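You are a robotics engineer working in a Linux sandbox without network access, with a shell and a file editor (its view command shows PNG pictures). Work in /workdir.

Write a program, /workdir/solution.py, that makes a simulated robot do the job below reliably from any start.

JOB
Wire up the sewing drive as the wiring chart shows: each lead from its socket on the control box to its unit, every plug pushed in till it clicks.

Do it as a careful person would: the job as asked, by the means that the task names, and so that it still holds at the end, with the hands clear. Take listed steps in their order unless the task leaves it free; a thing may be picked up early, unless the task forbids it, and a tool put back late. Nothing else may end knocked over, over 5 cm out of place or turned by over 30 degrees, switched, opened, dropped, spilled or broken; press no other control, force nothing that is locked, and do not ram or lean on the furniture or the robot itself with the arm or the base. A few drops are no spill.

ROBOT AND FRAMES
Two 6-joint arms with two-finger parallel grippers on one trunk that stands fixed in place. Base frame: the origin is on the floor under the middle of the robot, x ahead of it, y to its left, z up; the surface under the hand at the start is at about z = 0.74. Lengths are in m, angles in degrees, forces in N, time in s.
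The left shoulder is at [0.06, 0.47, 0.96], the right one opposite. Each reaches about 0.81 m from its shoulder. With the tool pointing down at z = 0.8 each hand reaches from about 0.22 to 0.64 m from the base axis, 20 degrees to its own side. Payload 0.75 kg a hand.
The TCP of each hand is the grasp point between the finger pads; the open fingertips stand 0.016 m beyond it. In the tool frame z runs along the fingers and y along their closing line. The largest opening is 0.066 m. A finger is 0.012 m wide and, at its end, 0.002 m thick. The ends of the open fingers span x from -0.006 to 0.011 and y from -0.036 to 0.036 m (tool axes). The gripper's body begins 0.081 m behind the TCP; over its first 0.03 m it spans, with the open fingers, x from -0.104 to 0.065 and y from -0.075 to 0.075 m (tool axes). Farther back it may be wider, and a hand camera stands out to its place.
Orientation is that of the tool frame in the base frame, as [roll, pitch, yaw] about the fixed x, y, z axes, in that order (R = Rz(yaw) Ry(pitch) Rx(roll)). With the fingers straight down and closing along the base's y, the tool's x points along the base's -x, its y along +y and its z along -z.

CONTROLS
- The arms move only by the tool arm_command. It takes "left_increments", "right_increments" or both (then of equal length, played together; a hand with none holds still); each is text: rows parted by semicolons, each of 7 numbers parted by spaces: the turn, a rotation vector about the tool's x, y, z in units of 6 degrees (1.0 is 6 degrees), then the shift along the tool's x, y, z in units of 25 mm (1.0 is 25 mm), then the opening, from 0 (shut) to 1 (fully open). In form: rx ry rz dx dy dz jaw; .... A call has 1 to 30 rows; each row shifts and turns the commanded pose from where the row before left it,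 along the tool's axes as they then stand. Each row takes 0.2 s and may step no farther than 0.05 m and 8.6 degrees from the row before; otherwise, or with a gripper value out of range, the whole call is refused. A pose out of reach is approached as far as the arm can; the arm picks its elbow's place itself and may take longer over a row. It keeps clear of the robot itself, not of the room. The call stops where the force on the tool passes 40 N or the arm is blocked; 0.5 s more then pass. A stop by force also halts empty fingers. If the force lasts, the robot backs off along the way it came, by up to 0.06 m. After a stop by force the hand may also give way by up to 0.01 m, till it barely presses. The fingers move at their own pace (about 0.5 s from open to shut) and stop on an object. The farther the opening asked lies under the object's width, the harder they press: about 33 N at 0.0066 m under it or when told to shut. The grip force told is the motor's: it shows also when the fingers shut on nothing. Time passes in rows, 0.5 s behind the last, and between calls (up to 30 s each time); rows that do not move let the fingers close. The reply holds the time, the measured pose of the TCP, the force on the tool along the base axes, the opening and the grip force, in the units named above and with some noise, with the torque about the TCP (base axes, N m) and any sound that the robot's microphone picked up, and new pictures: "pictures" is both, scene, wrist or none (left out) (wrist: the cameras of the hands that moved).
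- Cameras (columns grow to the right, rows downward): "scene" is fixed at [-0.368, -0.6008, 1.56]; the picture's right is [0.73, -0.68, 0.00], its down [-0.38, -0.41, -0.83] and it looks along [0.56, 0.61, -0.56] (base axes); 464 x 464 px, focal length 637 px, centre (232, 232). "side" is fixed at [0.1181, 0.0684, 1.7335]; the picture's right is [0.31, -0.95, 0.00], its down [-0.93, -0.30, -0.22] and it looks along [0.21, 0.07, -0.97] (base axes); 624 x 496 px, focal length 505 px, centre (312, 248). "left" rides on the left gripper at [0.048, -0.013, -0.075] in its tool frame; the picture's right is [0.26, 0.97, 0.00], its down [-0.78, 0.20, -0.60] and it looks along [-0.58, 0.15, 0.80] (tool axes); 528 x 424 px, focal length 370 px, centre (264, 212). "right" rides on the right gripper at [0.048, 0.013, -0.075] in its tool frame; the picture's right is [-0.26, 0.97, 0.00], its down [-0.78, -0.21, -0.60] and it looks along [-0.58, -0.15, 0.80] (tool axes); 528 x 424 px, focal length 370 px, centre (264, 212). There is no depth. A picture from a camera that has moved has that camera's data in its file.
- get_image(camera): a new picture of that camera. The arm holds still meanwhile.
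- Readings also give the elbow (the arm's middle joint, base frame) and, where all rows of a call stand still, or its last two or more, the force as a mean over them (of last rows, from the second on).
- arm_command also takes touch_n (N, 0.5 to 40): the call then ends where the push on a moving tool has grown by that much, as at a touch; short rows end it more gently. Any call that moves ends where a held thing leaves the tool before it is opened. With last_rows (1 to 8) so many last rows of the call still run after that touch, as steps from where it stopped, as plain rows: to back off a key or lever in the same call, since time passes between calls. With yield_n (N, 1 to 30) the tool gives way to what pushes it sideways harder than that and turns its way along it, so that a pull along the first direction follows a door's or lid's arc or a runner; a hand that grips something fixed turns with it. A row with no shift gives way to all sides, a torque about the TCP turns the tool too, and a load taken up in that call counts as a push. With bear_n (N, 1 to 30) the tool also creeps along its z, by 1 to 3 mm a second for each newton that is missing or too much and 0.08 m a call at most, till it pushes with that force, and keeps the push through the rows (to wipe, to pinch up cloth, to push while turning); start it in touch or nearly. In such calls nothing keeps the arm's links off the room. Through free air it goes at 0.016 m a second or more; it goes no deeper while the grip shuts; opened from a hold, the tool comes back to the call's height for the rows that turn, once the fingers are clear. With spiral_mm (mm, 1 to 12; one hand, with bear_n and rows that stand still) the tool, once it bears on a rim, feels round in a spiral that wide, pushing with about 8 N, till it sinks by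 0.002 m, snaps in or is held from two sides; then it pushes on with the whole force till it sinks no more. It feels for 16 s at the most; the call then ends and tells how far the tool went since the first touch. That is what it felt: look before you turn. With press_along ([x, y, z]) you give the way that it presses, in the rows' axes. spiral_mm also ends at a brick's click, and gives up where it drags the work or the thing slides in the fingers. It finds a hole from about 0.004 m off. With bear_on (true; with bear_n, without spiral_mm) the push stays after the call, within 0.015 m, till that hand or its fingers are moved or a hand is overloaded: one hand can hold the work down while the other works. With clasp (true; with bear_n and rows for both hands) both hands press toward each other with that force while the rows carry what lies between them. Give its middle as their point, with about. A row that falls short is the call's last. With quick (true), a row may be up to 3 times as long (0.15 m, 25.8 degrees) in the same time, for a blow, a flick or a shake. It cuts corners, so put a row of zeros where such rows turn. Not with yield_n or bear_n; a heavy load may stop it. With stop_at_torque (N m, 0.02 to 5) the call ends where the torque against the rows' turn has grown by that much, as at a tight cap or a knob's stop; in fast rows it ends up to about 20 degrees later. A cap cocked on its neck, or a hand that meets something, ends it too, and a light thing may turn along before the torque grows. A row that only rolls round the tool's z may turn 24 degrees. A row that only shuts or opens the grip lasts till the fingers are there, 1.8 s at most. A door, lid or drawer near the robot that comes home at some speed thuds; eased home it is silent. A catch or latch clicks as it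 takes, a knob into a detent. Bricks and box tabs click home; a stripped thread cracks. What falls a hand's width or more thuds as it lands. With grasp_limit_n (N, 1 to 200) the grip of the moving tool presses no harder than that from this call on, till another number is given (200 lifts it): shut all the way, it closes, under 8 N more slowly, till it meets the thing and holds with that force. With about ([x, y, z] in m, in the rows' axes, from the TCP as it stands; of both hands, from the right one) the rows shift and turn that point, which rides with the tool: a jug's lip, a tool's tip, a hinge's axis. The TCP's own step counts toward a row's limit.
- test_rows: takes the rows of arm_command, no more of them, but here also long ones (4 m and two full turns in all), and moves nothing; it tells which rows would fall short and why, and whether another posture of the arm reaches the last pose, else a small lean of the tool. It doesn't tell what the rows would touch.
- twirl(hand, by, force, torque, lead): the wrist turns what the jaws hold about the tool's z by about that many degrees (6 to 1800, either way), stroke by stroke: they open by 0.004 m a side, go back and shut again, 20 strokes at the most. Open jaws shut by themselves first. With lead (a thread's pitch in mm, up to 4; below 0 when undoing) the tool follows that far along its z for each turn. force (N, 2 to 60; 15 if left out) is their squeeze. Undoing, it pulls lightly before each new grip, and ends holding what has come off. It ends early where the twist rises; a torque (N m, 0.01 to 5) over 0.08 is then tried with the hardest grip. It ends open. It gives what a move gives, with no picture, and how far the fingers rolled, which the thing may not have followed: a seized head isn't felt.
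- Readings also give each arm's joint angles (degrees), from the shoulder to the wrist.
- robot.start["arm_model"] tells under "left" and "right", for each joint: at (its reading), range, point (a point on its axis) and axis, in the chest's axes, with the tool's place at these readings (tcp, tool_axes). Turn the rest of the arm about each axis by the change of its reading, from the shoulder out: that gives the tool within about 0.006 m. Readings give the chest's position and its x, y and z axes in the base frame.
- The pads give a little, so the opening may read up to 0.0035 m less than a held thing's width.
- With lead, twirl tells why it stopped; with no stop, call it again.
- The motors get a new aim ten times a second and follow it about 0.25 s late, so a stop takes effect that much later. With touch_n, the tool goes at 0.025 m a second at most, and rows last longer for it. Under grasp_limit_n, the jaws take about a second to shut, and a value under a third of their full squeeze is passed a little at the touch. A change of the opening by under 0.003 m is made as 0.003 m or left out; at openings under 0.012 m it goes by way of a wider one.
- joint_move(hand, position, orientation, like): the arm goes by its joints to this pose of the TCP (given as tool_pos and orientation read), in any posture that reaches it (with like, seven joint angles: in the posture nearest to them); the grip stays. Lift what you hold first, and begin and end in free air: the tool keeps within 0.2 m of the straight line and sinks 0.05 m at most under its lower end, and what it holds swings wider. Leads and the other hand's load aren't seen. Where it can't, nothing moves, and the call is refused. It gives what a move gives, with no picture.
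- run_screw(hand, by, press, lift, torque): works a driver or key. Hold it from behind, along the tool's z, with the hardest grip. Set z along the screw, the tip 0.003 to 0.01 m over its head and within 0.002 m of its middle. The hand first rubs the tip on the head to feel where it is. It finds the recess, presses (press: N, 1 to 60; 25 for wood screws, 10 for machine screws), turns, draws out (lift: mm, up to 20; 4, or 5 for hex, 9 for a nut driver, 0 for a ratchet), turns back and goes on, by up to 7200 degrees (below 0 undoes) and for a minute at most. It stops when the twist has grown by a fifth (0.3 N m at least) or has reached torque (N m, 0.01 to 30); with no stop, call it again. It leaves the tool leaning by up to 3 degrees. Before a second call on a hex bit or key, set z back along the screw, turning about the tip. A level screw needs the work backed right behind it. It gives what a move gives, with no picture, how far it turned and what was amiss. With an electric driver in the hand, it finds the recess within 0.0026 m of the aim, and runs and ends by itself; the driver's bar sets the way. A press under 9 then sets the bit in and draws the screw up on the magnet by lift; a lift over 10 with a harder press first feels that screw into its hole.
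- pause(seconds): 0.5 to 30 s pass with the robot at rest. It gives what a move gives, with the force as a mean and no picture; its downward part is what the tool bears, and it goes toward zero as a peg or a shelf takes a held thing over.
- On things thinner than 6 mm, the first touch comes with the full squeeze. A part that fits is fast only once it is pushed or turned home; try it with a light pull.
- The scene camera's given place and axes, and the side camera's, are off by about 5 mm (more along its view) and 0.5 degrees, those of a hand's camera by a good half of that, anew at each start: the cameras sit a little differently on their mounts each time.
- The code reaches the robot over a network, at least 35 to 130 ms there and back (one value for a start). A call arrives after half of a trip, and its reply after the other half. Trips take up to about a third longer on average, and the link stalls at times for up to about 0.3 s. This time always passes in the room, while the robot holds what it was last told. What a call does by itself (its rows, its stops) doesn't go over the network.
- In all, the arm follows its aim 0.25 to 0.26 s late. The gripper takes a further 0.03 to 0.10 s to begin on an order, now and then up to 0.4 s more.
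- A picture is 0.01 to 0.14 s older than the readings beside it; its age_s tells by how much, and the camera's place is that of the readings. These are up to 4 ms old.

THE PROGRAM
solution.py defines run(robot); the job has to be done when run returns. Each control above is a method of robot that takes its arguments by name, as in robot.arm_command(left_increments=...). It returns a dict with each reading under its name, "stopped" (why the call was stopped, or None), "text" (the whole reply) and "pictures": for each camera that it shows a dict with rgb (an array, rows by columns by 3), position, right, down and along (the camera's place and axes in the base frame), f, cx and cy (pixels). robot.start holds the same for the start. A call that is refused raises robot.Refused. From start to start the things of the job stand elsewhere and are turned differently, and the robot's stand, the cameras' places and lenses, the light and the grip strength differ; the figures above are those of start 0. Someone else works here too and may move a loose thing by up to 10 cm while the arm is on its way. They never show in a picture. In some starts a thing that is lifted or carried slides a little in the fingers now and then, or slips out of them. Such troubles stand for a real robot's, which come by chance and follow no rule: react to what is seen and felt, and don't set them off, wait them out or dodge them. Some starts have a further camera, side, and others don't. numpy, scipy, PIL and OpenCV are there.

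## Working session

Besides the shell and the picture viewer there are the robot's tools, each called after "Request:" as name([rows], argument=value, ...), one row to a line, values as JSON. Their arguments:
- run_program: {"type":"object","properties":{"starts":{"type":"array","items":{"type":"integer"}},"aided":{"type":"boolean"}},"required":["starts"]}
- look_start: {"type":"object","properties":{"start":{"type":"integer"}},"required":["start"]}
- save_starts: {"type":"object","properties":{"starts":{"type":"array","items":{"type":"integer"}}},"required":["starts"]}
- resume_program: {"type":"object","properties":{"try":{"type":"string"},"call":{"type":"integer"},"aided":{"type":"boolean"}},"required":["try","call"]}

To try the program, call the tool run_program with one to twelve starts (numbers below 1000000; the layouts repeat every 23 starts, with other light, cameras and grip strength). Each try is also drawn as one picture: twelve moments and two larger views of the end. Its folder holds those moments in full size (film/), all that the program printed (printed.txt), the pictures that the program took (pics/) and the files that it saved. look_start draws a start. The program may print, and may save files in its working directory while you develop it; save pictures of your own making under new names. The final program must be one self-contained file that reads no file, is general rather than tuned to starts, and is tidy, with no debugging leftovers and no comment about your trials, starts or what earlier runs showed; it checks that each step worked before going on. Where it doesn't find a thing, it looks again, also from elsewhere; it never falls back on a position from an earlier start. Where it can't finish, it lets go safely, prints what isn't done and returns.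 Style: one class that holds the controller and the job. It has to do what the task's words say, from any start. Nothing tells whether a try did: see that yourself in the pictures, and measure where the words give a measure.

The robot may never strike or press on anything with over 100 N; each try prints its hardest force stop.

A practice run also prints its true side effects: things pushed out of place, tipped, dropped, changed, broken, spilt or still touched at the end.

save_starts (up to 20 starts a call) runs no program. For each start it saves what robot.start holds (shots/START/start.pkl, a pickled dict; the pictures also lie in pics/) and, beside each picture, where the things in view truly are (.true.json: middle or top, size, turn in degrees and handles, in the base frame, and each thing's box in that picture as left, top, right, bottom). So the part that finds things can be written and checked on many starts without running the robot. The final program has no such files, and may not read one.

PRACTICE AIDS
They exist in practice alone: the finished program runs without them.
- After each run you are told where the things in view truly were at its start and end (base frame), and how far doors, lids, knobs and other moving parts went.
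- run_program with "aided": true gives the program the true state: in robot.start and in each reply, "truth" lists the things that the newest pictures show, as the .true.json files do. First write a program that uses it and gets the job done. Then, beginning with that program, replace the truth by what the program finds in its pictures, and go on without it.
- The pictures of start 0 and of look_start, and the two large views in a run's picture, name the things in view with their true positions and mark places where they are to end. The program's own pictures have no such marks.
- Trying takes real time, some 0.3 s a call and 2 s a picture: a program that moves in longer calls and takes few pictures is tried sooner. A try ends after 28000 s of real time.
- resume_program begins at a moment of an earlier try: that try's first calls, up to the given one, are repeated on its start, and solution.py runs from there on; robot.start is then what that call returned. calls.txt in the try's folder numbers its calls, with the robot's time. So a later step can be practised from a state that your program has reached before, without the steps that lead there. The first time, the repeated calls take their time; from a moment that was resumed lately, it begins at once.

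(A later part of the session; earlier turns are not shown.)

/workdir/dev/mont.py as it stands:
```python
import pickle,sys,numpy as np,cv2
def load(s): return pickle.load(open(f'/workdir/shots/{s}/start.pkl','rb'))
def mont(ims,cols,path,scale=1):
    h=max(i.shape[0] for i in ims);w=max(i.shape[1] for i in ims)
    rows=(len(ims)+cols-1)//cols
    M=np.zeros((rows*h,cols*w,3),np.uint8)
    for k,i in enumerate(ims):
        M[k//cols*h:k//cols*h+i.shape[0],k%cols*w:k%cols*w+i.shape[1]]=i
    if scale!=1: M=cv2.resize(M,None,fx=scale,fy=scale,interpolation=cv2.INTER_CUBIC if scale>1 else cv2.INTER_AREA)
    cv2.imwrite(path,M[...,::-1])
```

View /workdir/v/a.png

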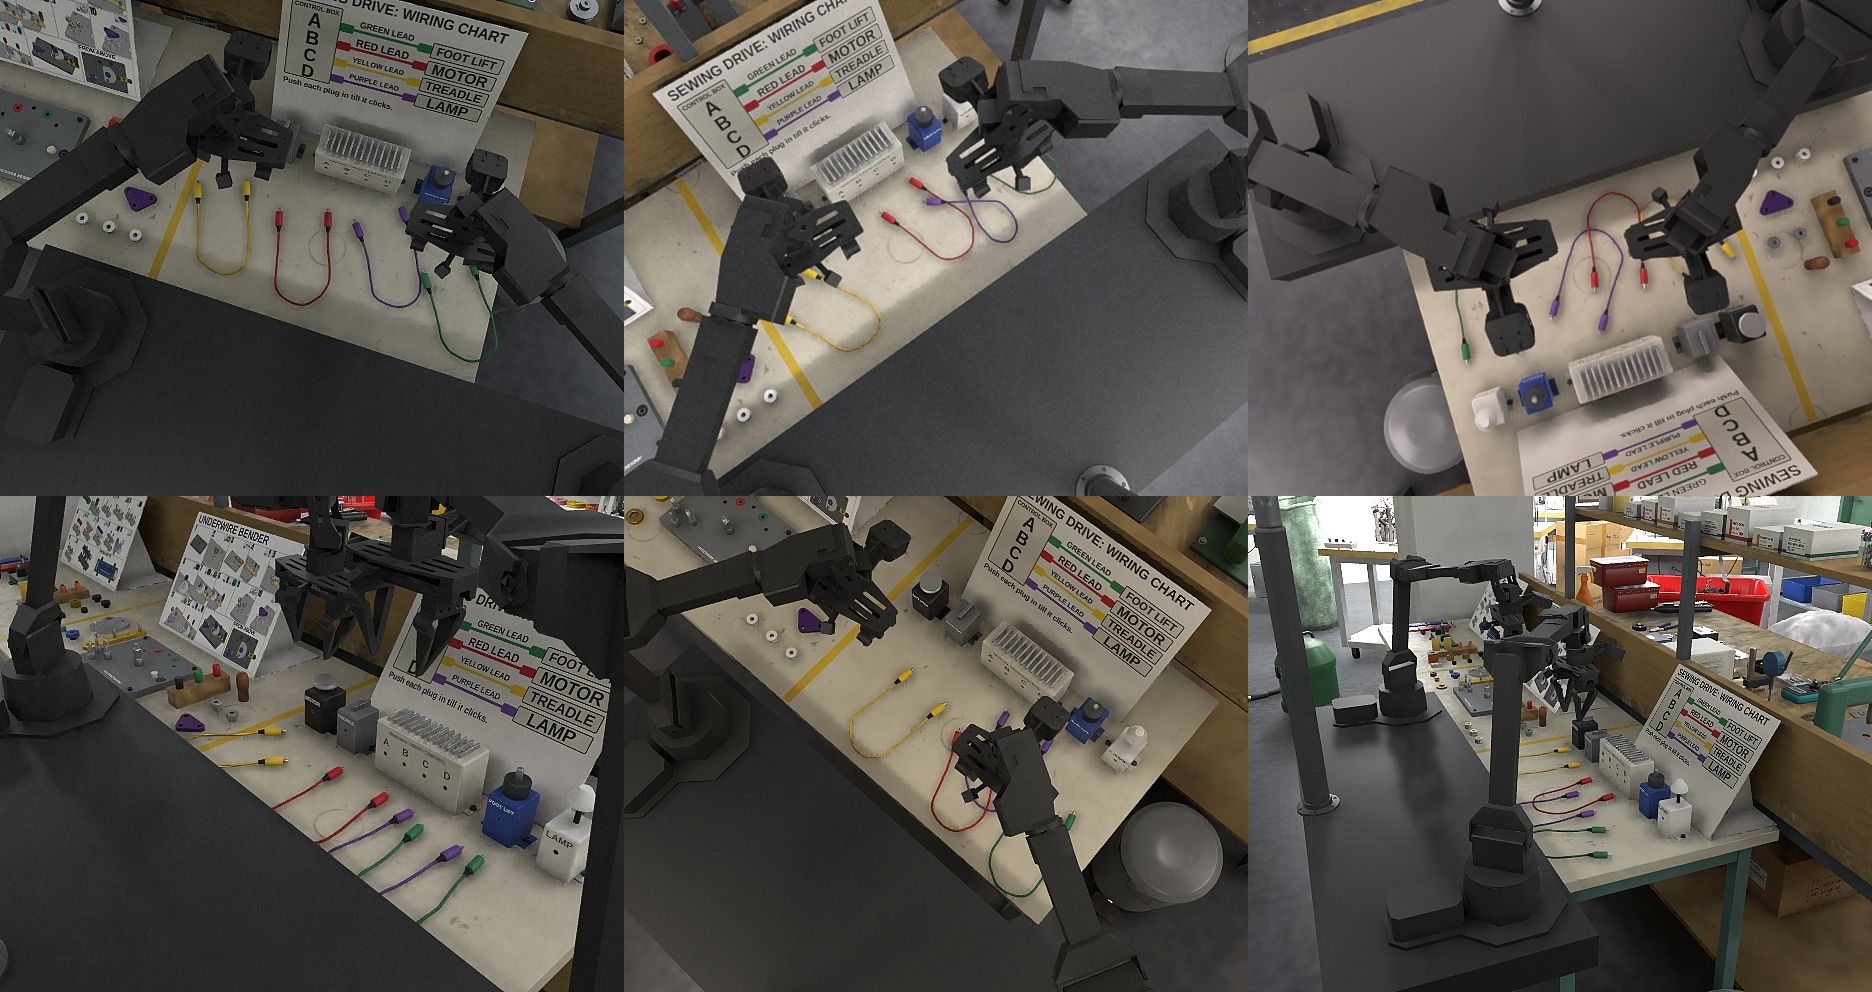

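View /workdir/v/b.png

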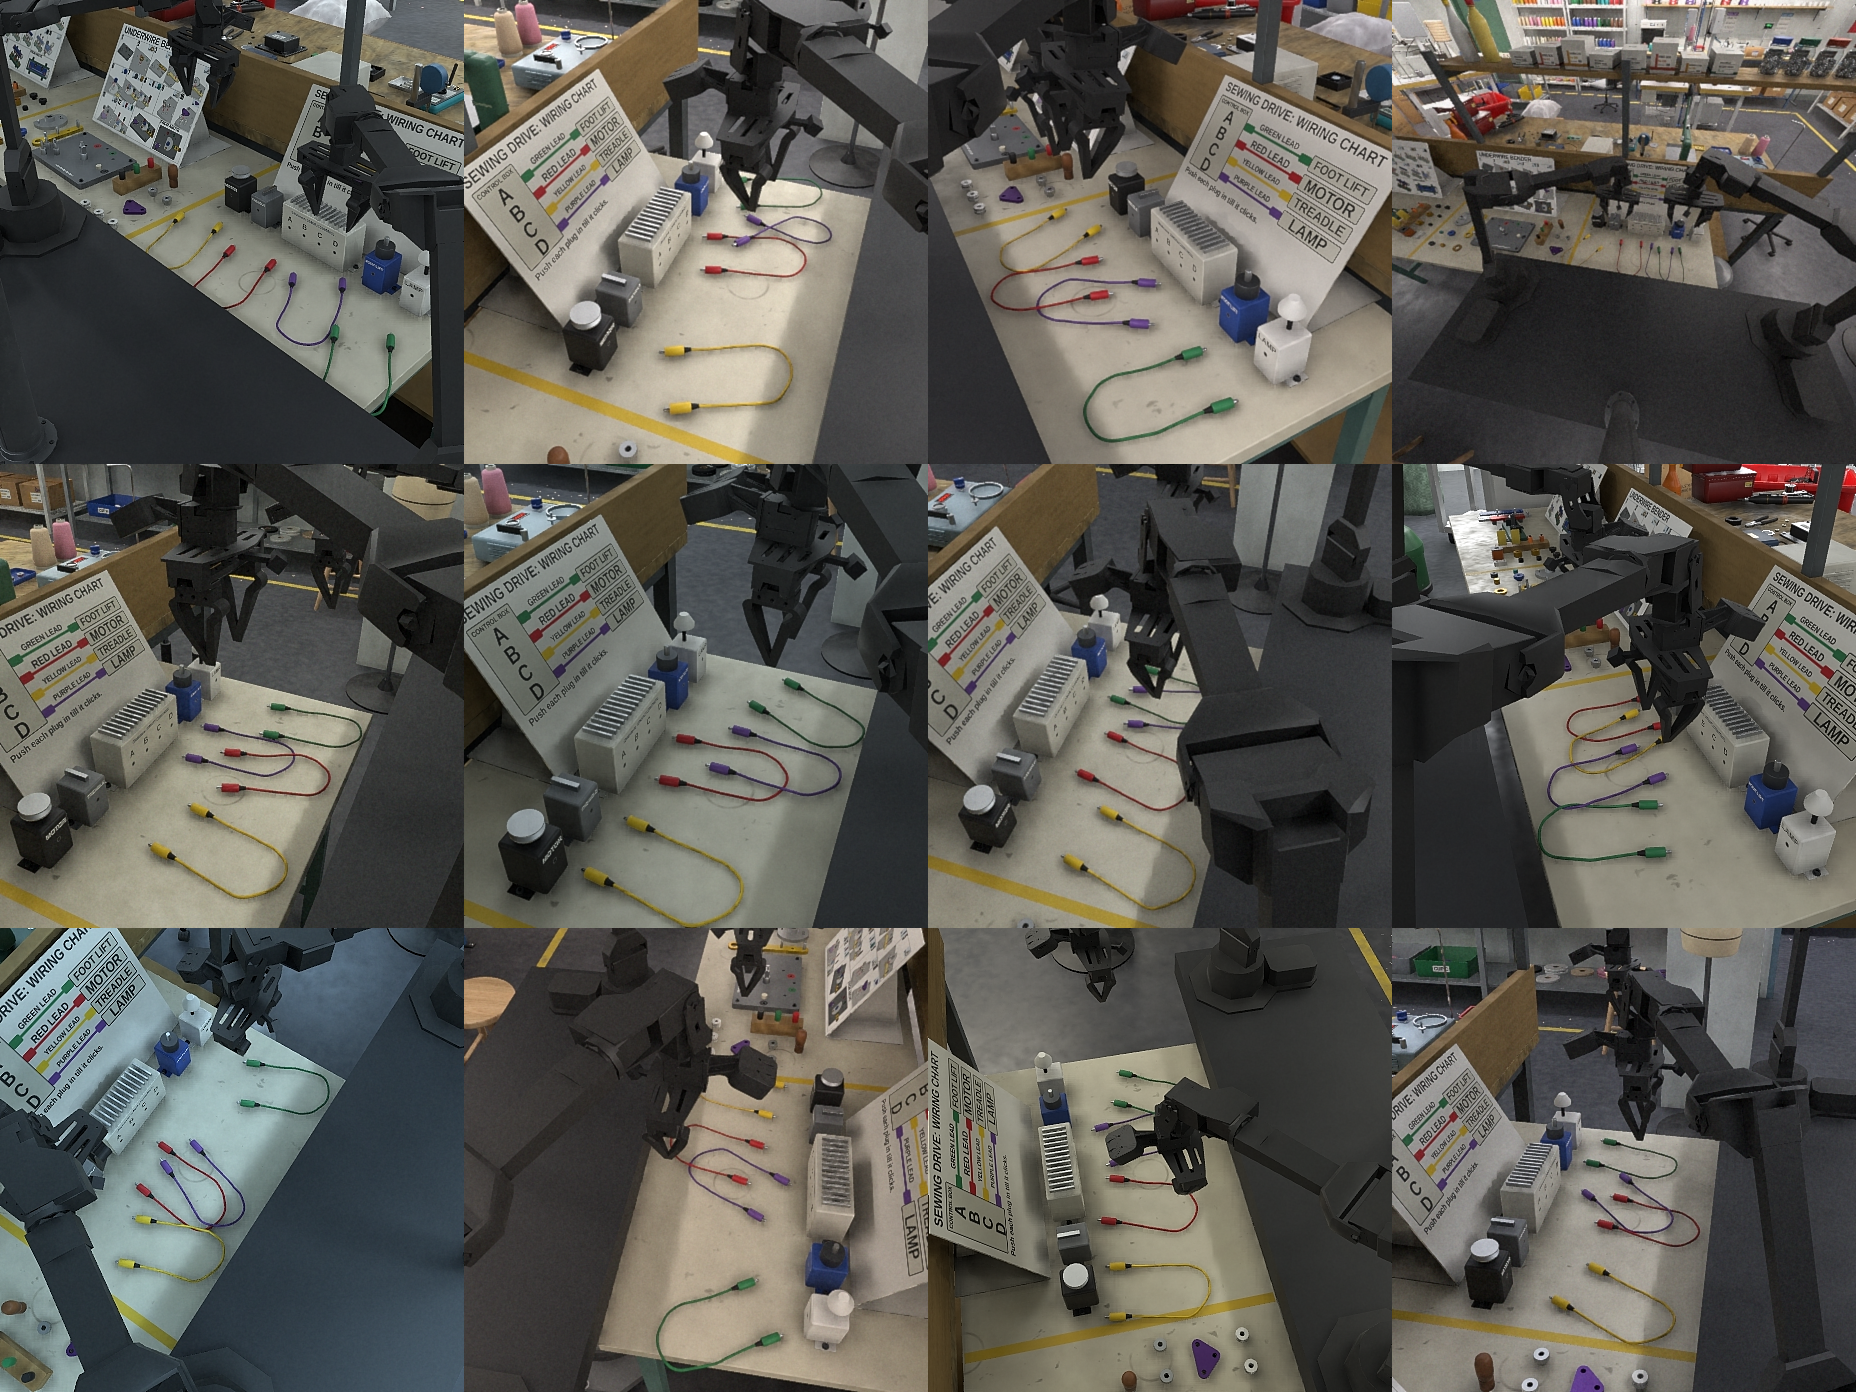

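```bash
cd /workdir/dev; python3 -c "
from mont import *
mont([load(s)['pictures']['scene']['rgb'] for s in range(12,24)],4,'../v/b.png')
mont([load(s)['pictures']['side']['rgb'] for s in range(6,15)],3,'../v/a.png')
import json,glob
for s in range(40):
    th={}
    for f in glob.glob(f'../shots/{s}/pics/*.true.json'):
        for t in json.load(open(f))['things']:
            th[(t['name'],tuple(t['centre']))]=t
    o=[]
    for k,t in sorted(th.items()):
        if 'chart' in k[0]: o.insert(0,f\"chart {t['centre']} {t['yaw']}\")
        if 'plug' in k[0]: o.append(f\"{k[0][0]}({t['centre'][0]:.2f},{t['centre'][1]:.2f},{t['centre'][2]:.3f},{t['yaw']+90:.0f})\")
    print(s,' '.join(o))
"
```

```text
0 chart [0.674, 0.103, 0.873] -88.0 g(0.34,-0.10,0.747,33) g(0.40,-0.18,0.747,33) p(0.40,0.06,0.747,37) p(0.46,-0.02,0.747,37) r(0.38,0.22,0.747,17) r(0.40,0.13,0.747,17) y(0.38,0.40,0.747,21) y(0.42,0.31,0.747,21)
1 g(0.41,-0.20,0.747,27) g(0.46,-0.29,0.747,27) p(0.39,-0.16,0.748,165) p(0.39,-0.09,0.747,234) r(0.42,0.01,0.747,19) r(0.45,-0.08,0.747,21) y(0.36,0.29,0.747,28) y(0.41,0.20,0.747,28)
2 chart [0.675, -0.059, 0.873] -88.0 g(0.41,-0.32,0.747,-8) g(0.43,-0.22,0.747,-8) p(0.39,-0.13,0.747,-35) p(0.45,-0.05,0.747,-35) r(0.36,-0.04,0.747,-16) r(0.38,0.06,0.747,-14) y(0.39,0.24,0.747,22) y(0.43,0.14,0.747,22)
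3 chart [0.622, -0.003, 0.873] -91.0 g(0.36,-0.08,0.747,7) g(0.38,-0.18,0.747,8) p(0.37,-0.14,0.747,-6) p(0.38,-0.04,0.747,-6) r(0.38,0.11,0.747,4) r(0.38,0.01,0.747,4) y(0.32,0.20,0.747,-36) y(0.38,0.29,0.747,-36)
4 g(0.38,-0.06,0.747,13) g(0.41,-0.16,0.747,13) p(0.48,0.07,0.747,9) p(0.50,-0.03,0.747,9) r(0.39,0.11,0.747,24) r(0.42,0.02,0.747,19) y(0.41,0.18,0.747,-7) y(0.42,0.28,0.747,-7)
5 chart [0.673, -0.106, 0.873] -91.0 g(0.33,-0.28,0.747,-23) g(0.37,-0.19,0.747,-23) p(0.37,-0.12,0.747,-1) p(0.38,-0.02,0.747,0) r(0.44,0.04,0.747,9) r(0.45,-0.06,0.747,9) y(0.44,0.13,0.747,-6) y(0.45,0.23,0.747,-6)
6 chart [0.673, -0.071, 0.873] -90.0 g(0.40,-0.23,0.747,-7) g(0.43,-0.13,0.747,-6) p(0.38,-0.08,0.747,13) p(0.40,-0.17,0.747,16) r(0.41,-0.04,0.747,-10) r(0.42,0.06,0.747,-10) y(0.36,0.12,0.747,-12) y(0.38,0.22,0.747,-12)
7 g(0.38,-0.17,0.747,-15) g(0.40,-0.08,0.747,-19) p(0.42,0.06,0.747,6) p(0.44,-0.03,0.747,8) r(0.50,0.11,0.747,-1) r(0.51,0.21,0.747,-2) y(0.46,0.16,0.747,18) y(0.50,0.07,0.747,20)
8 g(0.33,-0.06,0.747,25) g(0.38,-0.15,0.747,25) p(0.37,0.08,0.747,-15) p(0.40,0.15,0.747,-21) r(0.41,0.22,0.747,-6) r(0.42,0.12,0.747,-3) y(0.35,0.35,0.747,22) y(0.37,0.27,0.748,24)
9 g(0.40,-0.15,0.747,29) g(0.45,-0.24,0.747,29) p(0.40,-0.01,0.747,-26) p(0.45,0.08,0.747,-26) r(0.36,0.07,0.747,-15) r(0.39,0.17,0.747,-15) y(0.40,0.25,0.747,-12) y(0.42,0.35,0.747,-12)
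10 g(0.35,-0.31,0.747,-28) g(0.38,-0.23,0.748,-29) p(0.41,-0.08,0.747,9) p(0.43,-0.17,0.747,7) r(0.42,-0.04,0.747,-19) r(0.45,0.06,0.747,-19) y(0.45,0.16,0.747,-9) y(0.47,0.26,0.747,-9)
11 g(0.43,-0.36,0.747,-11) g(0.45,-0.27,0.747,-11) p(0.37,-0.22,0.747,-44) p(0.43,-0.15,0.747,-40) r(0.36,-0.15,0.747,-12) r(0.38,-0.06,0.747,-12) y(0.36,0.07,0.747,-24) y(0.41,0.16,0.747,-24)
12 chart [0.669, 0.05, 0.873] -90.0 g(0.37,-0.14,0.747,3) g(0.38,-0.24,0.747,3) p(0.37,-0.08,0.747,-25) p(0.41,0.01,0.747,-25) r(0.34,-0.01,0.747,-25) r(0.38,0.09,0.747,-26) y(0.39,0.15,0.747,-36) y(0.45,0.23,0.747,-36)
13 chart [0.669, -0.1, 0.873] -90.0 g(0.39,-0.29,0.747,33) g(0.44,-0.38,0.747,33) p(0.42,-0.14,0.748,0) p(0.43,-0.04,0.747,1) r(0.33,0.01,0.748,42) r(0.39,-0.08,0.747,39) y(0.36,0.12,0.747,-32) y(0.41,0.20,0.747,-32)
14 g(0.40,-0.25,0.747,-1) g(0.40,-0.15,0.747,-1) p(0.43,-0.03,0.747,-13) p(0.45,0.07,0.747,-14) r(0.37,0.06,0.748,-34) r(0.42,0.16,0.747,-26) y(0.36,0.34,0.747,3) y(0.37,0.24,0.747,3)
15 g(0.40,-0.33,0.747,-25) g(0.44,-0.23,0.747,-25) p(0.44,-0.06,0.747,4) p(0.45,-0.16,0.747,5) r(0.44,-0.02,0.747,8) r(0.45,-0.12,0.747,5) y(0.38,0.03,0.747,-19) y(0.41,0.13,0.747,-19)
16 chart [0.677, 0.085, 0.873] -90.0 g(0.37,-0.23,0.747,-36) g(0.43,-0.15,0.747,-35) p(0.36,-0.08,0.747,-16) p(0.39,0.02,0.747,-15) r(0.45,0.17,0.747,6) r(0.46,0.07,0.747,6) y(0.44,0.23,0.747,-3) y(0.45,0.33,0.747,-3)
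17 g(0.39,-0.22,0.747,-5) g(0.39,-0.12,0.747,-5) p(0.38,0.10,0.747,1) p(0.38,0.01,0.747,-2) r(0.36,-0.03,0.747,-1) r(0.39,0.04,0.747,-11) y(0.38,0.34,0.747,10) y(0.40,0.24,0.747,10)
18 g(0.36,-0.07,0.747,-14) g(0.38,0.03,0.747,-14) p(0.44,-0.06,0.747,-9) p(0.45,0.04,0.747,-9) r(0.40,0.13,0.747,-10) r(0.41,0.23,0.747,-11) y(0.42,0.18,0.747,-13) y(0.44,0.28,0.747,-12)
19 g(0.43,-0.40,0.747,-19) g(0.47,-0.30,0.747,-19) p(0.38,-0.02,0.747,-1) p(0.41,-0.10,0.747,8) r(0.38,-0.17,0.747,-19) r(0.42,-0.07,0.747,-22) y(0.42,0.11,0.747,0) y(0.42,0.21,0.747,0)
20 g(0.45,0.03,0.747,21) g(0.49,-0.07,0.747,24) p(0.42,0.08,0.747,5) p(0.44,-0.02,0.747,4) r(0.44,0.24,0.747,5) r(0.45,0.14,0.747,5) y(0.37,0.27,0.747,5) y(0.38,0.17,0.747,4)
21 g(0.40,0.03,0.748,20) g(0.44,-0.07,0.747,16) p(0.44,0.08,0.747,2) p(0.44,-0.02,0.747,2) r(0.34,0.05,0.748,-20) r(0.37,0.15,0.747,-19) y(0.42,0.36,0.747,16) y(0.44,0.27,0.747,16)
22 g(0.36,-0.07,0.747,-32) g(0.41,0.02,0.748,-27) p(0.49,0.15,0.747,9) p(0.50,0.06,0.747,11) r(0.47,0.21,0.747,3) r(0.48,0.11,0.747,3) y(0.42,0.41,0.747,27) y(0.46,0.32,0.747,27)
23 g(0.34,-0.10,0.747,33) g(0.40,-0.18,0.747,33) p(0.40,0.06,0.747,37) p(0.46,-0.02,0.747,37) r(0.38,0.22,0.747,17) r(0.40,0.13,0.747,17) y(0.38,0.40,0.747,21) y(0.42,0.31,0.747,21)
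24 chart [0.675, 0.023, 0.873] -90.0 g(0.41,-0.20,0.747,27) g(0.46,-0.29,0.747,27) p(0.39,-0.16,0.748,165) p(0.39,-0.09,0.747,234) r(0.42,0.01,0.747,19) r(0.45,-0.08,0.747,21) y(0.36,0.29,0.747,28) y(0.41,0.20,0.747,28)
25 g(0.41,-0.32,0.747,-8) g(0.43,-0.22,0.747,-8) p(0.39,-0.13,0.747,-35) p(0.45,-0.05,0.747,-35) r(0.36,-0.04,0.747,-16) r(0.38,0.06,0.747,-14) y(0.39,0.24,0.747,22) y(0.43,0.14,0.747,22)
26 chart [0.622, -0.003, 0.873] -91.0 g(0.36,-0.08,0.747,7) g(0.38,-0.18,0.747,8) p(0.37,-0.14,0.747,-6) p(0.38,-0.04,0.747,-6) r(0.38,0.11,0.747,4) r(0.38,0.01,0.747,4) y(0.32,0.20,0.747,-36) y(0.38,0.29,0.747,-36)
27 g(0.38,-0.06,0.747,13) g(0.41,-0.16,0.747,13) p(0.48,0.07,0.747,9) p(0.50,-0.03,0.747,9) r(0.39,0.11,0.747,24) r(0.42,0.02,0.747,19) y(0.41,0.18,0.747,-7) y(0.42,0.28,0.747,-7)
28 chart [0.673, -0.106, 0.873] -91.0 g(0.33,-0.28,0.747,-23) g(0.37,-0.19,0.747,-23) p(0.37,-0.12,0.747,-1) p(0.38,-0.02,0.747,0) r(0.44,0.04,0.747,9) r(0.45,-0.06,0.747,9) y(0.44,0.13,0.747,-6) y(0.45,0.23,0.747,-6)
29 g(0.40,-0.23,0.747,-7) g(0.43,-0.13,0.747,-6) p(0.38,-0.08,0.747,13) p(0.40,-0.17,0.747,16) r(0.41,-0.04,0.747,-10) r(0.42,0.06,0.747,-10) y(0.36,0.12,0.747,-12) y(0.38,0.22,0.747,-12)
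30 g(0.38,-0.17,0.747,-15) g(0.40,-0.08,0.747,-19) p(0.42,0.06,0.747,6) p(0.44,-0.03,0.747,8) r(0.50,0.11,0.747,-1) r(0.51,0.21,0.747,-2) y(0.46,0.16,0.747,18) y(0.50,0.07,0.747,20)
31 chart [0.675, 0.057, 0.873] -91.0 g(0.33,-0.06,0.747,25) g(0.38,-0.15,0.747,25) p(0.37,0.08,0.747,-15) p(0.40,0.15,0.747,-21) r(0.41,0.22,0.747,-6) r(0.42,0.12,0.747,-3) y(0.35,0.35,0.747,22) y(0.37,0.27,0.748,24)
32 chart [0.669, 0.05, 0.873] -90.0 g(0.40,-0.15,0.747,29) g(0.45,-0.24,0.747,29) p(0.40,-0.01,0.747,-26) p(0.45,0.08,0.747,-26) r(0.36,0.07,0.747,-15) r(0.39,0.17,0.747,-15) y(0.40,0.25,0.747,-12) y(0.42,0.35,0.747,-12)
33 g(0.35,-0.31,0.747,-27) g(0.38,-0.25,0.748,-36) p(0.41,-0.08,0.747,9) p(0.43,-0.17,0.747,7) r(0.42,-0.04,0.747,-19) r(0.45,0.06,0.747,-19) y(0.45,0.16,0.747,-9) y(0.47,0.26,0.747,-9)
34 g(0.43,-0.36,0.747,-11) g(0.45,-0.27,0.747,-11) p(0.37,-0.22,0.747,-44) p(0.43,-0.15,0.747,-40) r(0.36,-0.15,0.747,-12) r(0.38,-0.06,0.747,-12) y(0.36,0.07,0.747,-24) y(0.41,0.16,0.747,-24)
35 chart [0.669, 0.05, 0.873] -90.0 g(0.37,-0.14,0.747,3) g(0.38,-0.24,0.747,3) p(0.37,-0.08,0.747,-25) p(0.41,0.01,0.747,-25) r(0.34,-0.01,0.747,-25) r(0.38,0.09,0.747,-26) y(0.39,0.15,0.747,-36) y(0.45,0.23,0.747,-36)
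36 chart [0.669, -0.1, 0.873] -90.0 g(0.39,-0.29,0.747,33) g(0.44,-0.38,0.747,33) p(0.42,-0.14,0.748,0) p(0.43,-0.04,0.747,1) r(0.33,0.01,0.748,42) r(0.39,-0.08,0.747,39) y(0.36,0.12,0.747,-32) y(0.41,0.20,0.747,-32)
37 g(0.40,-0.25,0.747,-1) g(0.40,-0.15,0.747,-1) p(0.43,-0.03,0.747,-13) p(0.45,0.07,0.747,-14) r(0.37,0.06,0.748,-34) r(0.42,0.16,0.747,-26) y(0.36,0.34,0.747,3) y(0.37,0.24,0.747,3)
38 chart [0.677, -0.038, 0.873] -89.0 g(0.40,-0.33,0.747,-25) g(0.44,-0.23,0.747,-25) p(0.44,-0.06,0.747,4) p(0.45,-0.16,0.747,5) r(0.44,-0.02,0.747,8) r(0.45,-0.12,0.747,5) y(0.38,0.03,0.747,-19) y(0.41,0.13,0.747,-19)
39 chart [0.677, 0.085, 0.873] -90.0 g(0.37,-0.23,0.747,-36) g(0.43,-0.15,0.747,-35) p(0.36,-0.08,0.747,-16) p(0.39,0.02,0.747,-15) r(0.45,0.17,0.747,6) r(0.46,0.07,0.747,6) y(0.44,0.23,0.747,-3) y(0.45,0.33,0.747,-3)
```

View /workdir/v/b.png

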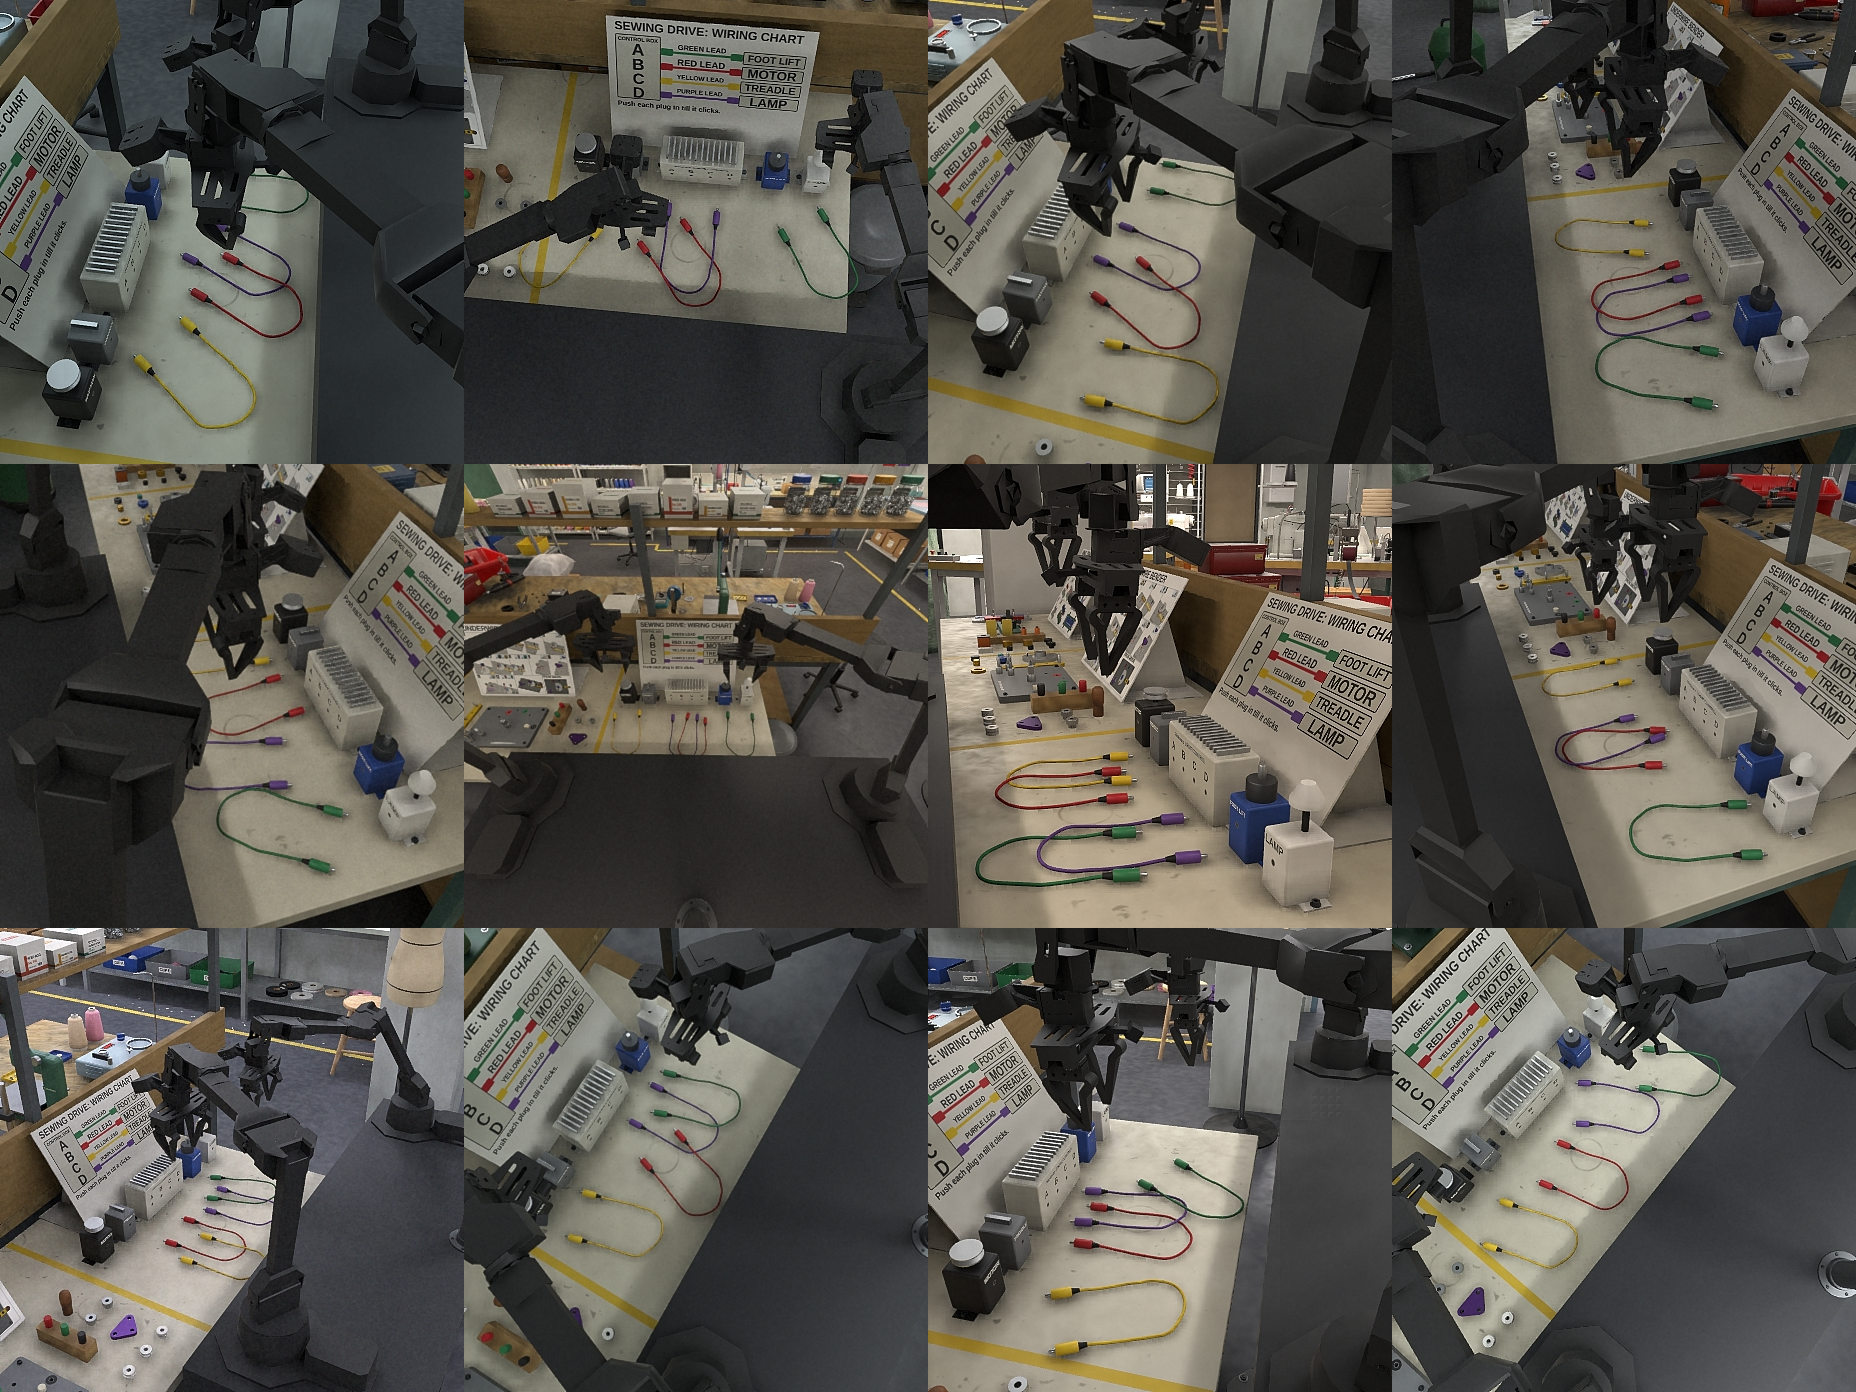

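View /workdir/v/a.png

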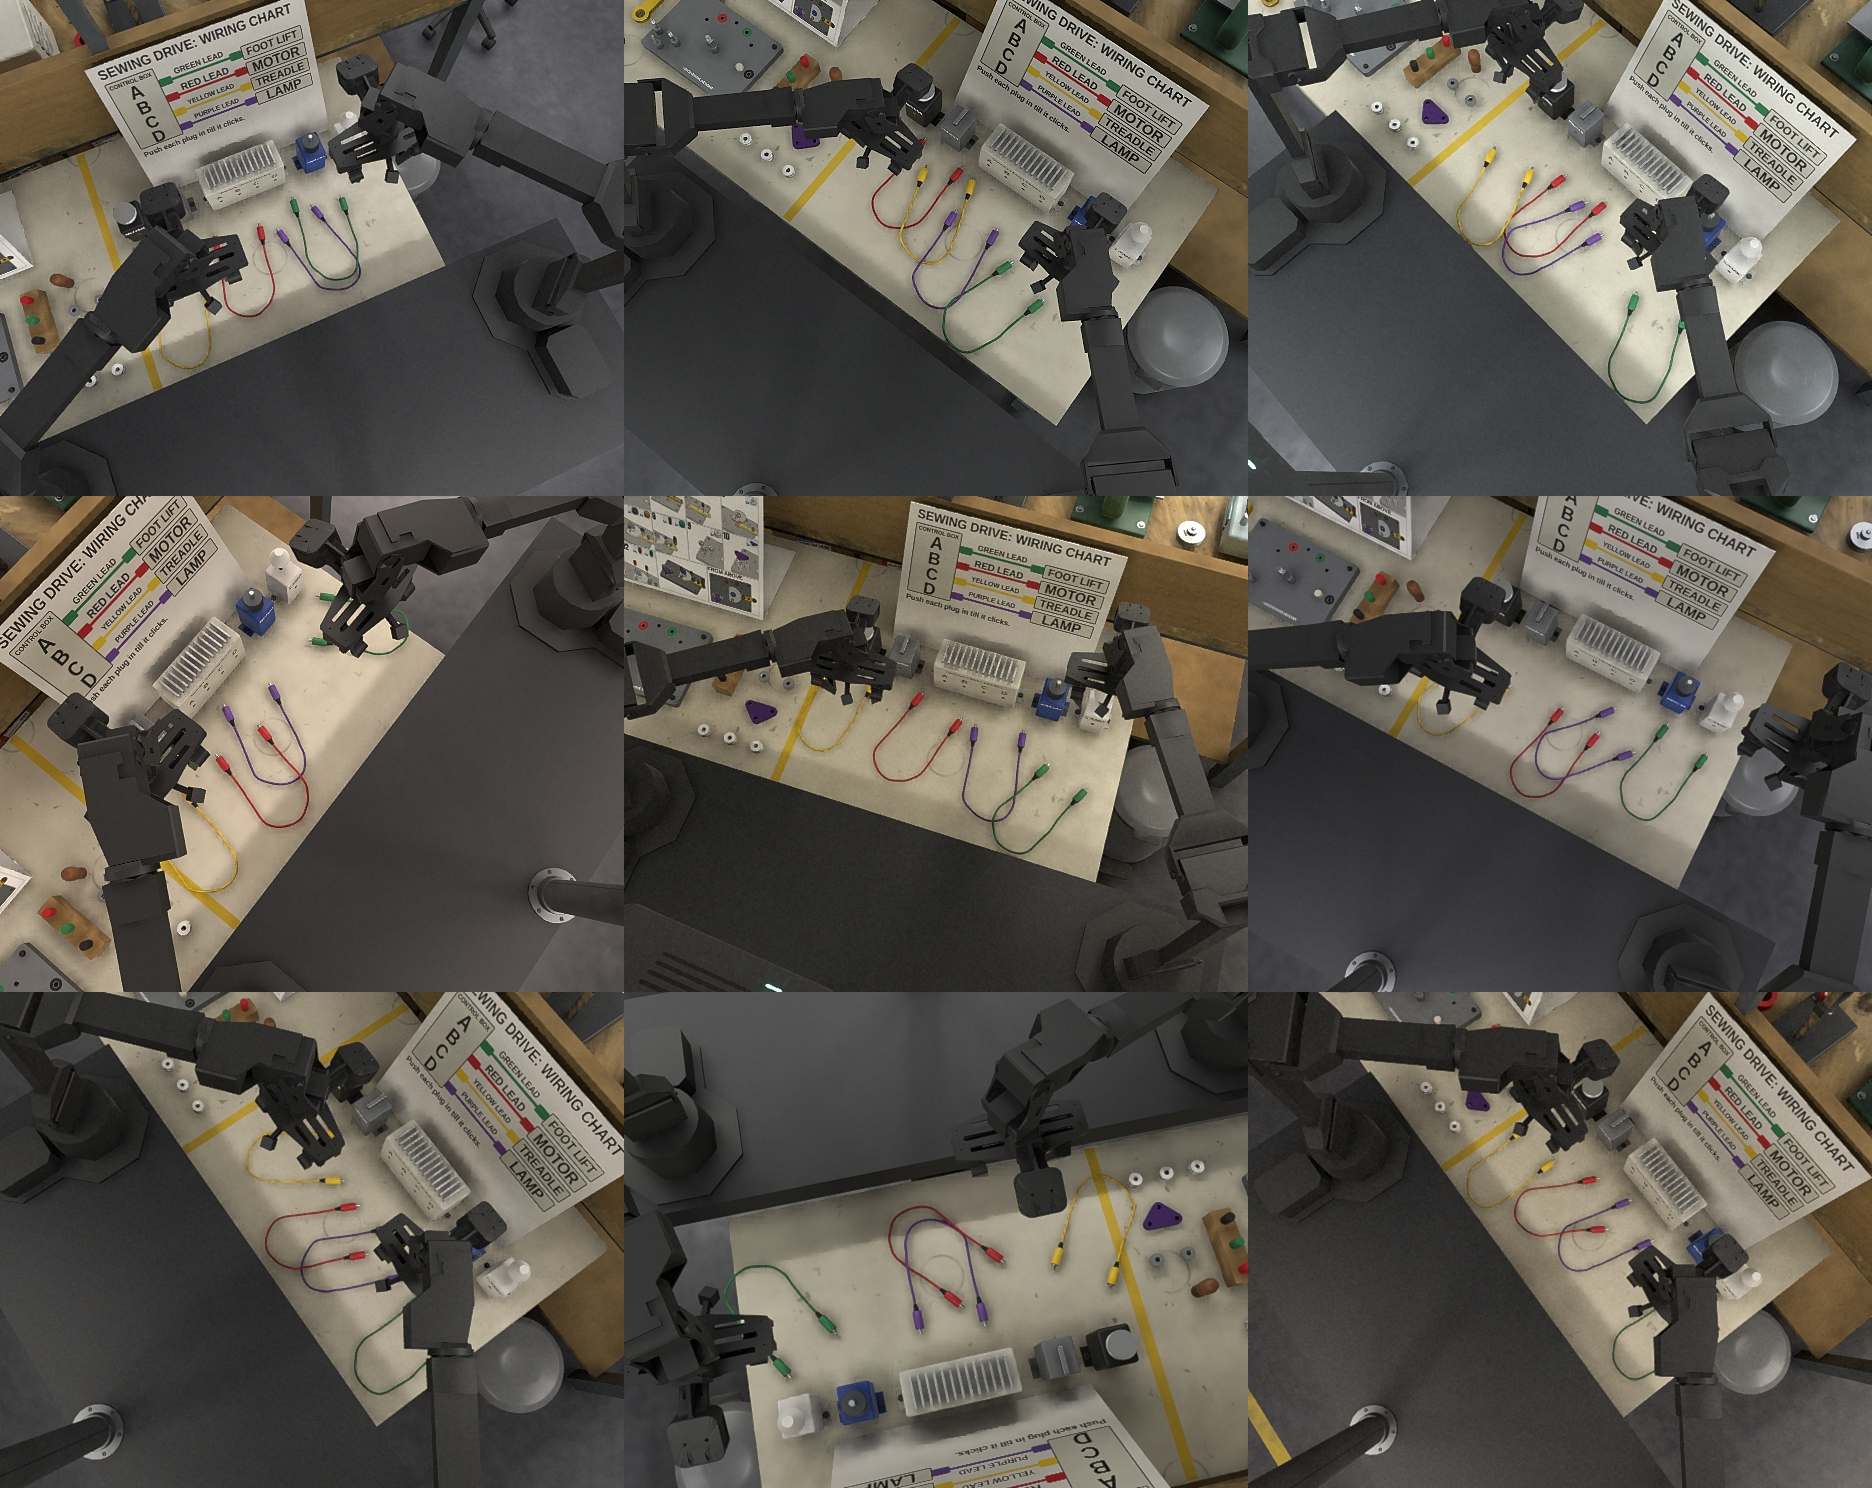

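```bash
cd /workdir; cat > dev/base.py <<'E'
import numpy as np, pickle, os
from scipy.spatial.transform import Rotation as Rot
def rpy(a): return Rot.from_euler('xyz',a,degrees=True).as_matrix()
DOWN=np.array([[-1.,0,0],[0,1,0],[0,0,-1]])
def ori(yaw=0,lean=0,roll=0):
    # yaw: heading of tool -x ; lean>0: fingers point forward
    return Rot.from_euler('z',yaw,degrees=True).as_matrix()@Rot.from_euler('x',roll,degrees=True).as_matrix()@Rot.from_euler('y',-lean,degrees=True).as_matrix()@DOWN
class B:
    def __init__(s,robot):
        s.r=robot; s.last=robot.start; s.jaw={'left':1.,'right':1.}; s.n=0; s.log=[]
        s.cmd={h:s.pose(h) for h in('left','right')}
    def pose(s,h): return np.array(s.last[h+'_tool_pos']),rpy(s.last[h+'_orientation'])
    def rows(s,p0,R0,p1,R1,jaw,step=.04,turn=8,n=None):
        rv=Rot.from_matrix(R0.T@R1).as_rotvec()
        if n is None: n=max(1,int(np.ceil(max(np.linalg.norm(p1-p0)/step,np.degrees(np.linalg.norm(rv))/turn))))
        out=[];R=R0
        for i in range(n):
            d=R.T@(p1-p0)/n/.025
            out.append(' '.join(f'{v:.5f}' for v in [*(np.degrees(rv)/n/6),*d,jaw]))
            R=R@Rot.from_rotvec(rv/n).as_matrix()
        return out
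    def go(s,h,p,R,jaw=None,frm='cmd',step=.04,n=None,**k):
        if jaw is not None: s.jaw[h]=jaw
        p0,R0=s.cmd[h] if frm=='cmd' else s.pose(h)
        p=np.array(p,float)
        rows=s.rows(p0,R0,p,R,s.jaw[h],step,n=n)
        s.last=s.r.arm_command(**{h+'_increments':'; '.join(rows)},**k)
        s.cmd[h]=(p,R)
        q,Q=s.pose(h)
        print(h,'go',p.round(4),'err mm',((q-p)*1e3).round(1),'deg',np.degrees(Rot.from_matrix(Q@R.T).as_rotvec()).round(1),'F',s.last[h+'_contact_force'],'w',s.last[h+'_width'],'t',s.last['t'],s.last['stopped'])
        return s.last
    def pic(s,cam,tag=''):
        r=s.r.get_image(camera=cam)
        s.log.append((tag,cam,r,dict(s.last,pictures=None)))
        return r
    def save(s): pickle.dump(s.log,open('log.pkl','wb'))
E
cat > solution.py <<'E'
import sys,os
sys.path.insert(0,'/workdir/dev')
from base import *
def run(robot):
    print(os.getcwd())
    b=B(robot)
    print(robot.start.get('truth'))
    b.go('left',[.33,.35,1.0],ori())
    b.go('right',[.33,.0,1.0],ori())
    print(b.last['text']); print(b.last.keys())
    b.go('right',[.33,.0,1.0],ori())
    b.go('right',[.33,.0,.95],ori())
    r=b.pic('right'); print(r.keys(), r['text'])
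    b.go('right',[.40,.1,.85],ori())
    b.pic('right')
    b.go('right',[.46,.1,.80],ori())
    b.pic('right')
    b.go('right',[.46,.1,.80],ori(),jaw=.22)
    b.pic('right')
    b.go('right',[.46,.1,.80],ori(0,30))
    b.pic('right')
    b.go('right',[.40,.1,.85],ori(0,30),jaw=1)
    b.pic('right')
    b.go('right',[.404,.128,.79],ori(17,0),jaw=1)
    b.pic('right')
    b.go('right',[.404,.128,.79],ori(107,0),jaw=1)
    b.pic('right')
    b.go('right',[.404,.128,.9],ori(0,0),jaw=1)
    b.save()
E
```

```text
(no output)
```

Request:
run_program(starts=[0], aided=true)

```text
start 0: the program ran to its end; ended at 16 s after 20 calls; force stops 0; side effects: none; picture: runs/004_start0/film.png
truly, at the start (base frame, m): red lead middle [0.286, 0.145, 0.743]; red plug middle [0.375, 0.224, 0.747], turned -73.0 degrees; red plug middle [0.404, 0.128, 0.747], turned -73.0 degrees; yellow lead middle [0.297, 0.316, 0.743]; yellow plug middle [0.38, 0.402, 0.747], turned -69.0 degrees; yellow plug middle [0.416, 0.309, 0.747], turned -69.0 degrees; green lead middle [0.281, -0.197, 0.743]; green plug middle [0.344, -0.095, 0.747], turned -57.0 degrees; green plug middle [0.399, -0.179, 0.747], turned -57.0 degrees; purple lead middle [0.341, -0.034, 0.743]; purple plug middle [0.403, 0.063, 0.747], turned -53.0 degrees; purple plug middle [0.463, -0.016, 0.747], turned -53.0 degrees; wiring chart middle [0.674, 0.103, 0.873], turned -88.0 degrees; keeper nut middle [0.404, 0.477, 0.749], turned -90.0 degrees; guide roller middle [0.254, 0.487, 0.747], turned -90.0 degrees; keeper plate middle [0.325, 0.513, 0.744], turned -90.0 degrees
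truly, at the end (base frame, m): red lead middle [0.286, 0.145, 0.743]; red plug middle [0.375, 0.224, 0.747], turned -73.0 degrees; red plug middle [0.404, 0.128, 0.747], turned -73.0 degrees; yellow lead middle [0.297, 0.316, 0.743]; yellow plug middle [0.38, 0.402, 0.747], turned -69.0 degrees; yellow plug middle [0.416, 0.309, 0.747], turned -69.0 degrees; green lead middle [0.281, -0.197, 0.743]; green plug middle [0.344, -0.095, 0.747], turned -57.0 degrees; green plug middle [0.399, -0.179, 0.747], turned -57.0 degrees; purple lead middle [0.341, -0.034, 0.743]; purple plug middle [0.403, 0.063, 0.747], turned -53.0 degrees; purple plug middle [0.463, -0.016, 0.747], turned -53.0 degrees; keeper nut middle [0.404, 0.477, 0.749], turned -90.0 degrees; guide roller middle [0.254, 0.487, 0.747], turned -90.0 degrees; keeper plate middle [0.325, 0.513, 0.744], turned -90.0 degrees; keeper nut middle [0.404, 0.533, 0.749], turned -90.0 degrees
0.   0.3] F [-6.9, -12.4, -4.6] w 0.0661 t 2.3 None
t: 2.3
left_tool_pos: [0.3311, 0.3482, 1.0003]
left_orientation: [-179.9, -0.3, -179.8]
left_contact_force: [4.1, -3.1, 1.4]
left_wrist_torque: [-0.01, 0.08, 0.05]
left_width: 0.0661
left_finger_force: 0.1
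left_joint angles: [24.1, -10.2, 0.0, 112.9, 0.2, 77.6, 24.1]
left_elbow: [0.0649, 0.4679, 1.2661]
right_tool_pos: [0.3294, -0.0025, 1.0017]
right_orientation: [-179.7, 0.0, -179.7]
right_contact_force: [-6.9, -12.4, -4.6]
right_wrist_torque: [-0.02, -0.02, 0.07]
right_width: 0.0661
right_finger_force: 0.0
right_joint angles: [60.1, 42.5, 0.0, 35.9, -0.1, 101.9, 59.8]
right_elbow: [0.1829, -0.2558, 1.141]
right joints allow a turn about the tool's z of: [110.0, -230.0]
chest position: [-0.0, 0.0, 0.9599]
chest axes: [[1.0, 0.0, 0.0], [0.0, 1.0, 0.0], [0.0, 0.0, 1.0]]
dict_keys(['stopped', 'text', 't', 'left_tool_pos', 'left_orientation', 'left_contact_force', 'left_wrist_torque', 'left_width', 'left_finger_force', 'left_joint angles', 'left_elbow', 'right_tool_pos', 'right_orientation', 'right_contact_force', 'right_wrist_torque', 'right_width', 'right_finger_force', 'right_joint angles', 'right_elbow', "right joints allow a turn about the tool's z of", 'chest position', 'chest axes', 'truth', 'pictures'])
right go [0.33 0.   1.  ] err mm [-0.3 -1.9  2.1] deg [-0.3 -0.   0.2] F [-8.0, -14.0, -5.2] w 0.0661 t 3.1 None
right go [0.33 0.   0.95] err mm [ 1.5  0.7 -5.8] deg [-0.8  0.3  0.1] F [7.3, 12.6, 2.0] w 0.0661 t 4.1 None
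dict_keys(['stopped', 'text', 'taken', 'truth', 'pictures']) taken
right go [0.4  0.1  0.85] err mm [-46.5 -64.6  67.1] deg [-0.2 -0.1 -0. ] F [-3.3, -4.0, 0.3] w 0.0661 t 5.3 None
right go [0.46 0.1  0.8 ] err mm [-100.3  -66.6  108.1] deg [-0.5  0.1 -0.1] F [-1.3, -2.0, 1.3] w 0.0661 t 6.1 None
right go [0.46 0.1  0.8 ] err mm [-99.6 -64.9 109.4] deg [ 0.1 -0.1 -0.1] F [-0.6, -0.7, 1.4] w 0.0144 t 7.1 None
right go [0.46 0.1  0.8 ] err mm [-98.4 -68.1  97.6] deg [-0.9  0.5 -0.1] F [5.0, 14.5, -0.3] w 0.0144 t 8.5 None
right go [0.4  0.1  0.85] err mm [-98.4 -66.9  98.4] deg [-0.9 -0.2  0.1] F [4.0, 12.5, 0.4] w 0.0661 t 10.0 None
right go [0.404 0.128 0.79 ] err mm [-98.7 -68.2 109.9] deg [-0.2 -0.8 -0.3] F [-7.1, -14.5, -1.8] w 0.0661 t 11.6 None
right go [0.404 0.128 0.79 ] err mm [-99.1 -66.6 106.9] deg [-0.1 -0.4 -0.5] F [2.6, 6.5, 1.4] w 0.0661 t 14.6 None
right go [0.404 0.128 0.9  ] err mm [-100.8  -70.1   24.6] deg [-0.7  0.3 80.6] F [-2.9, -5.2, 0.7] w 0.0661 t 16.0 None
```

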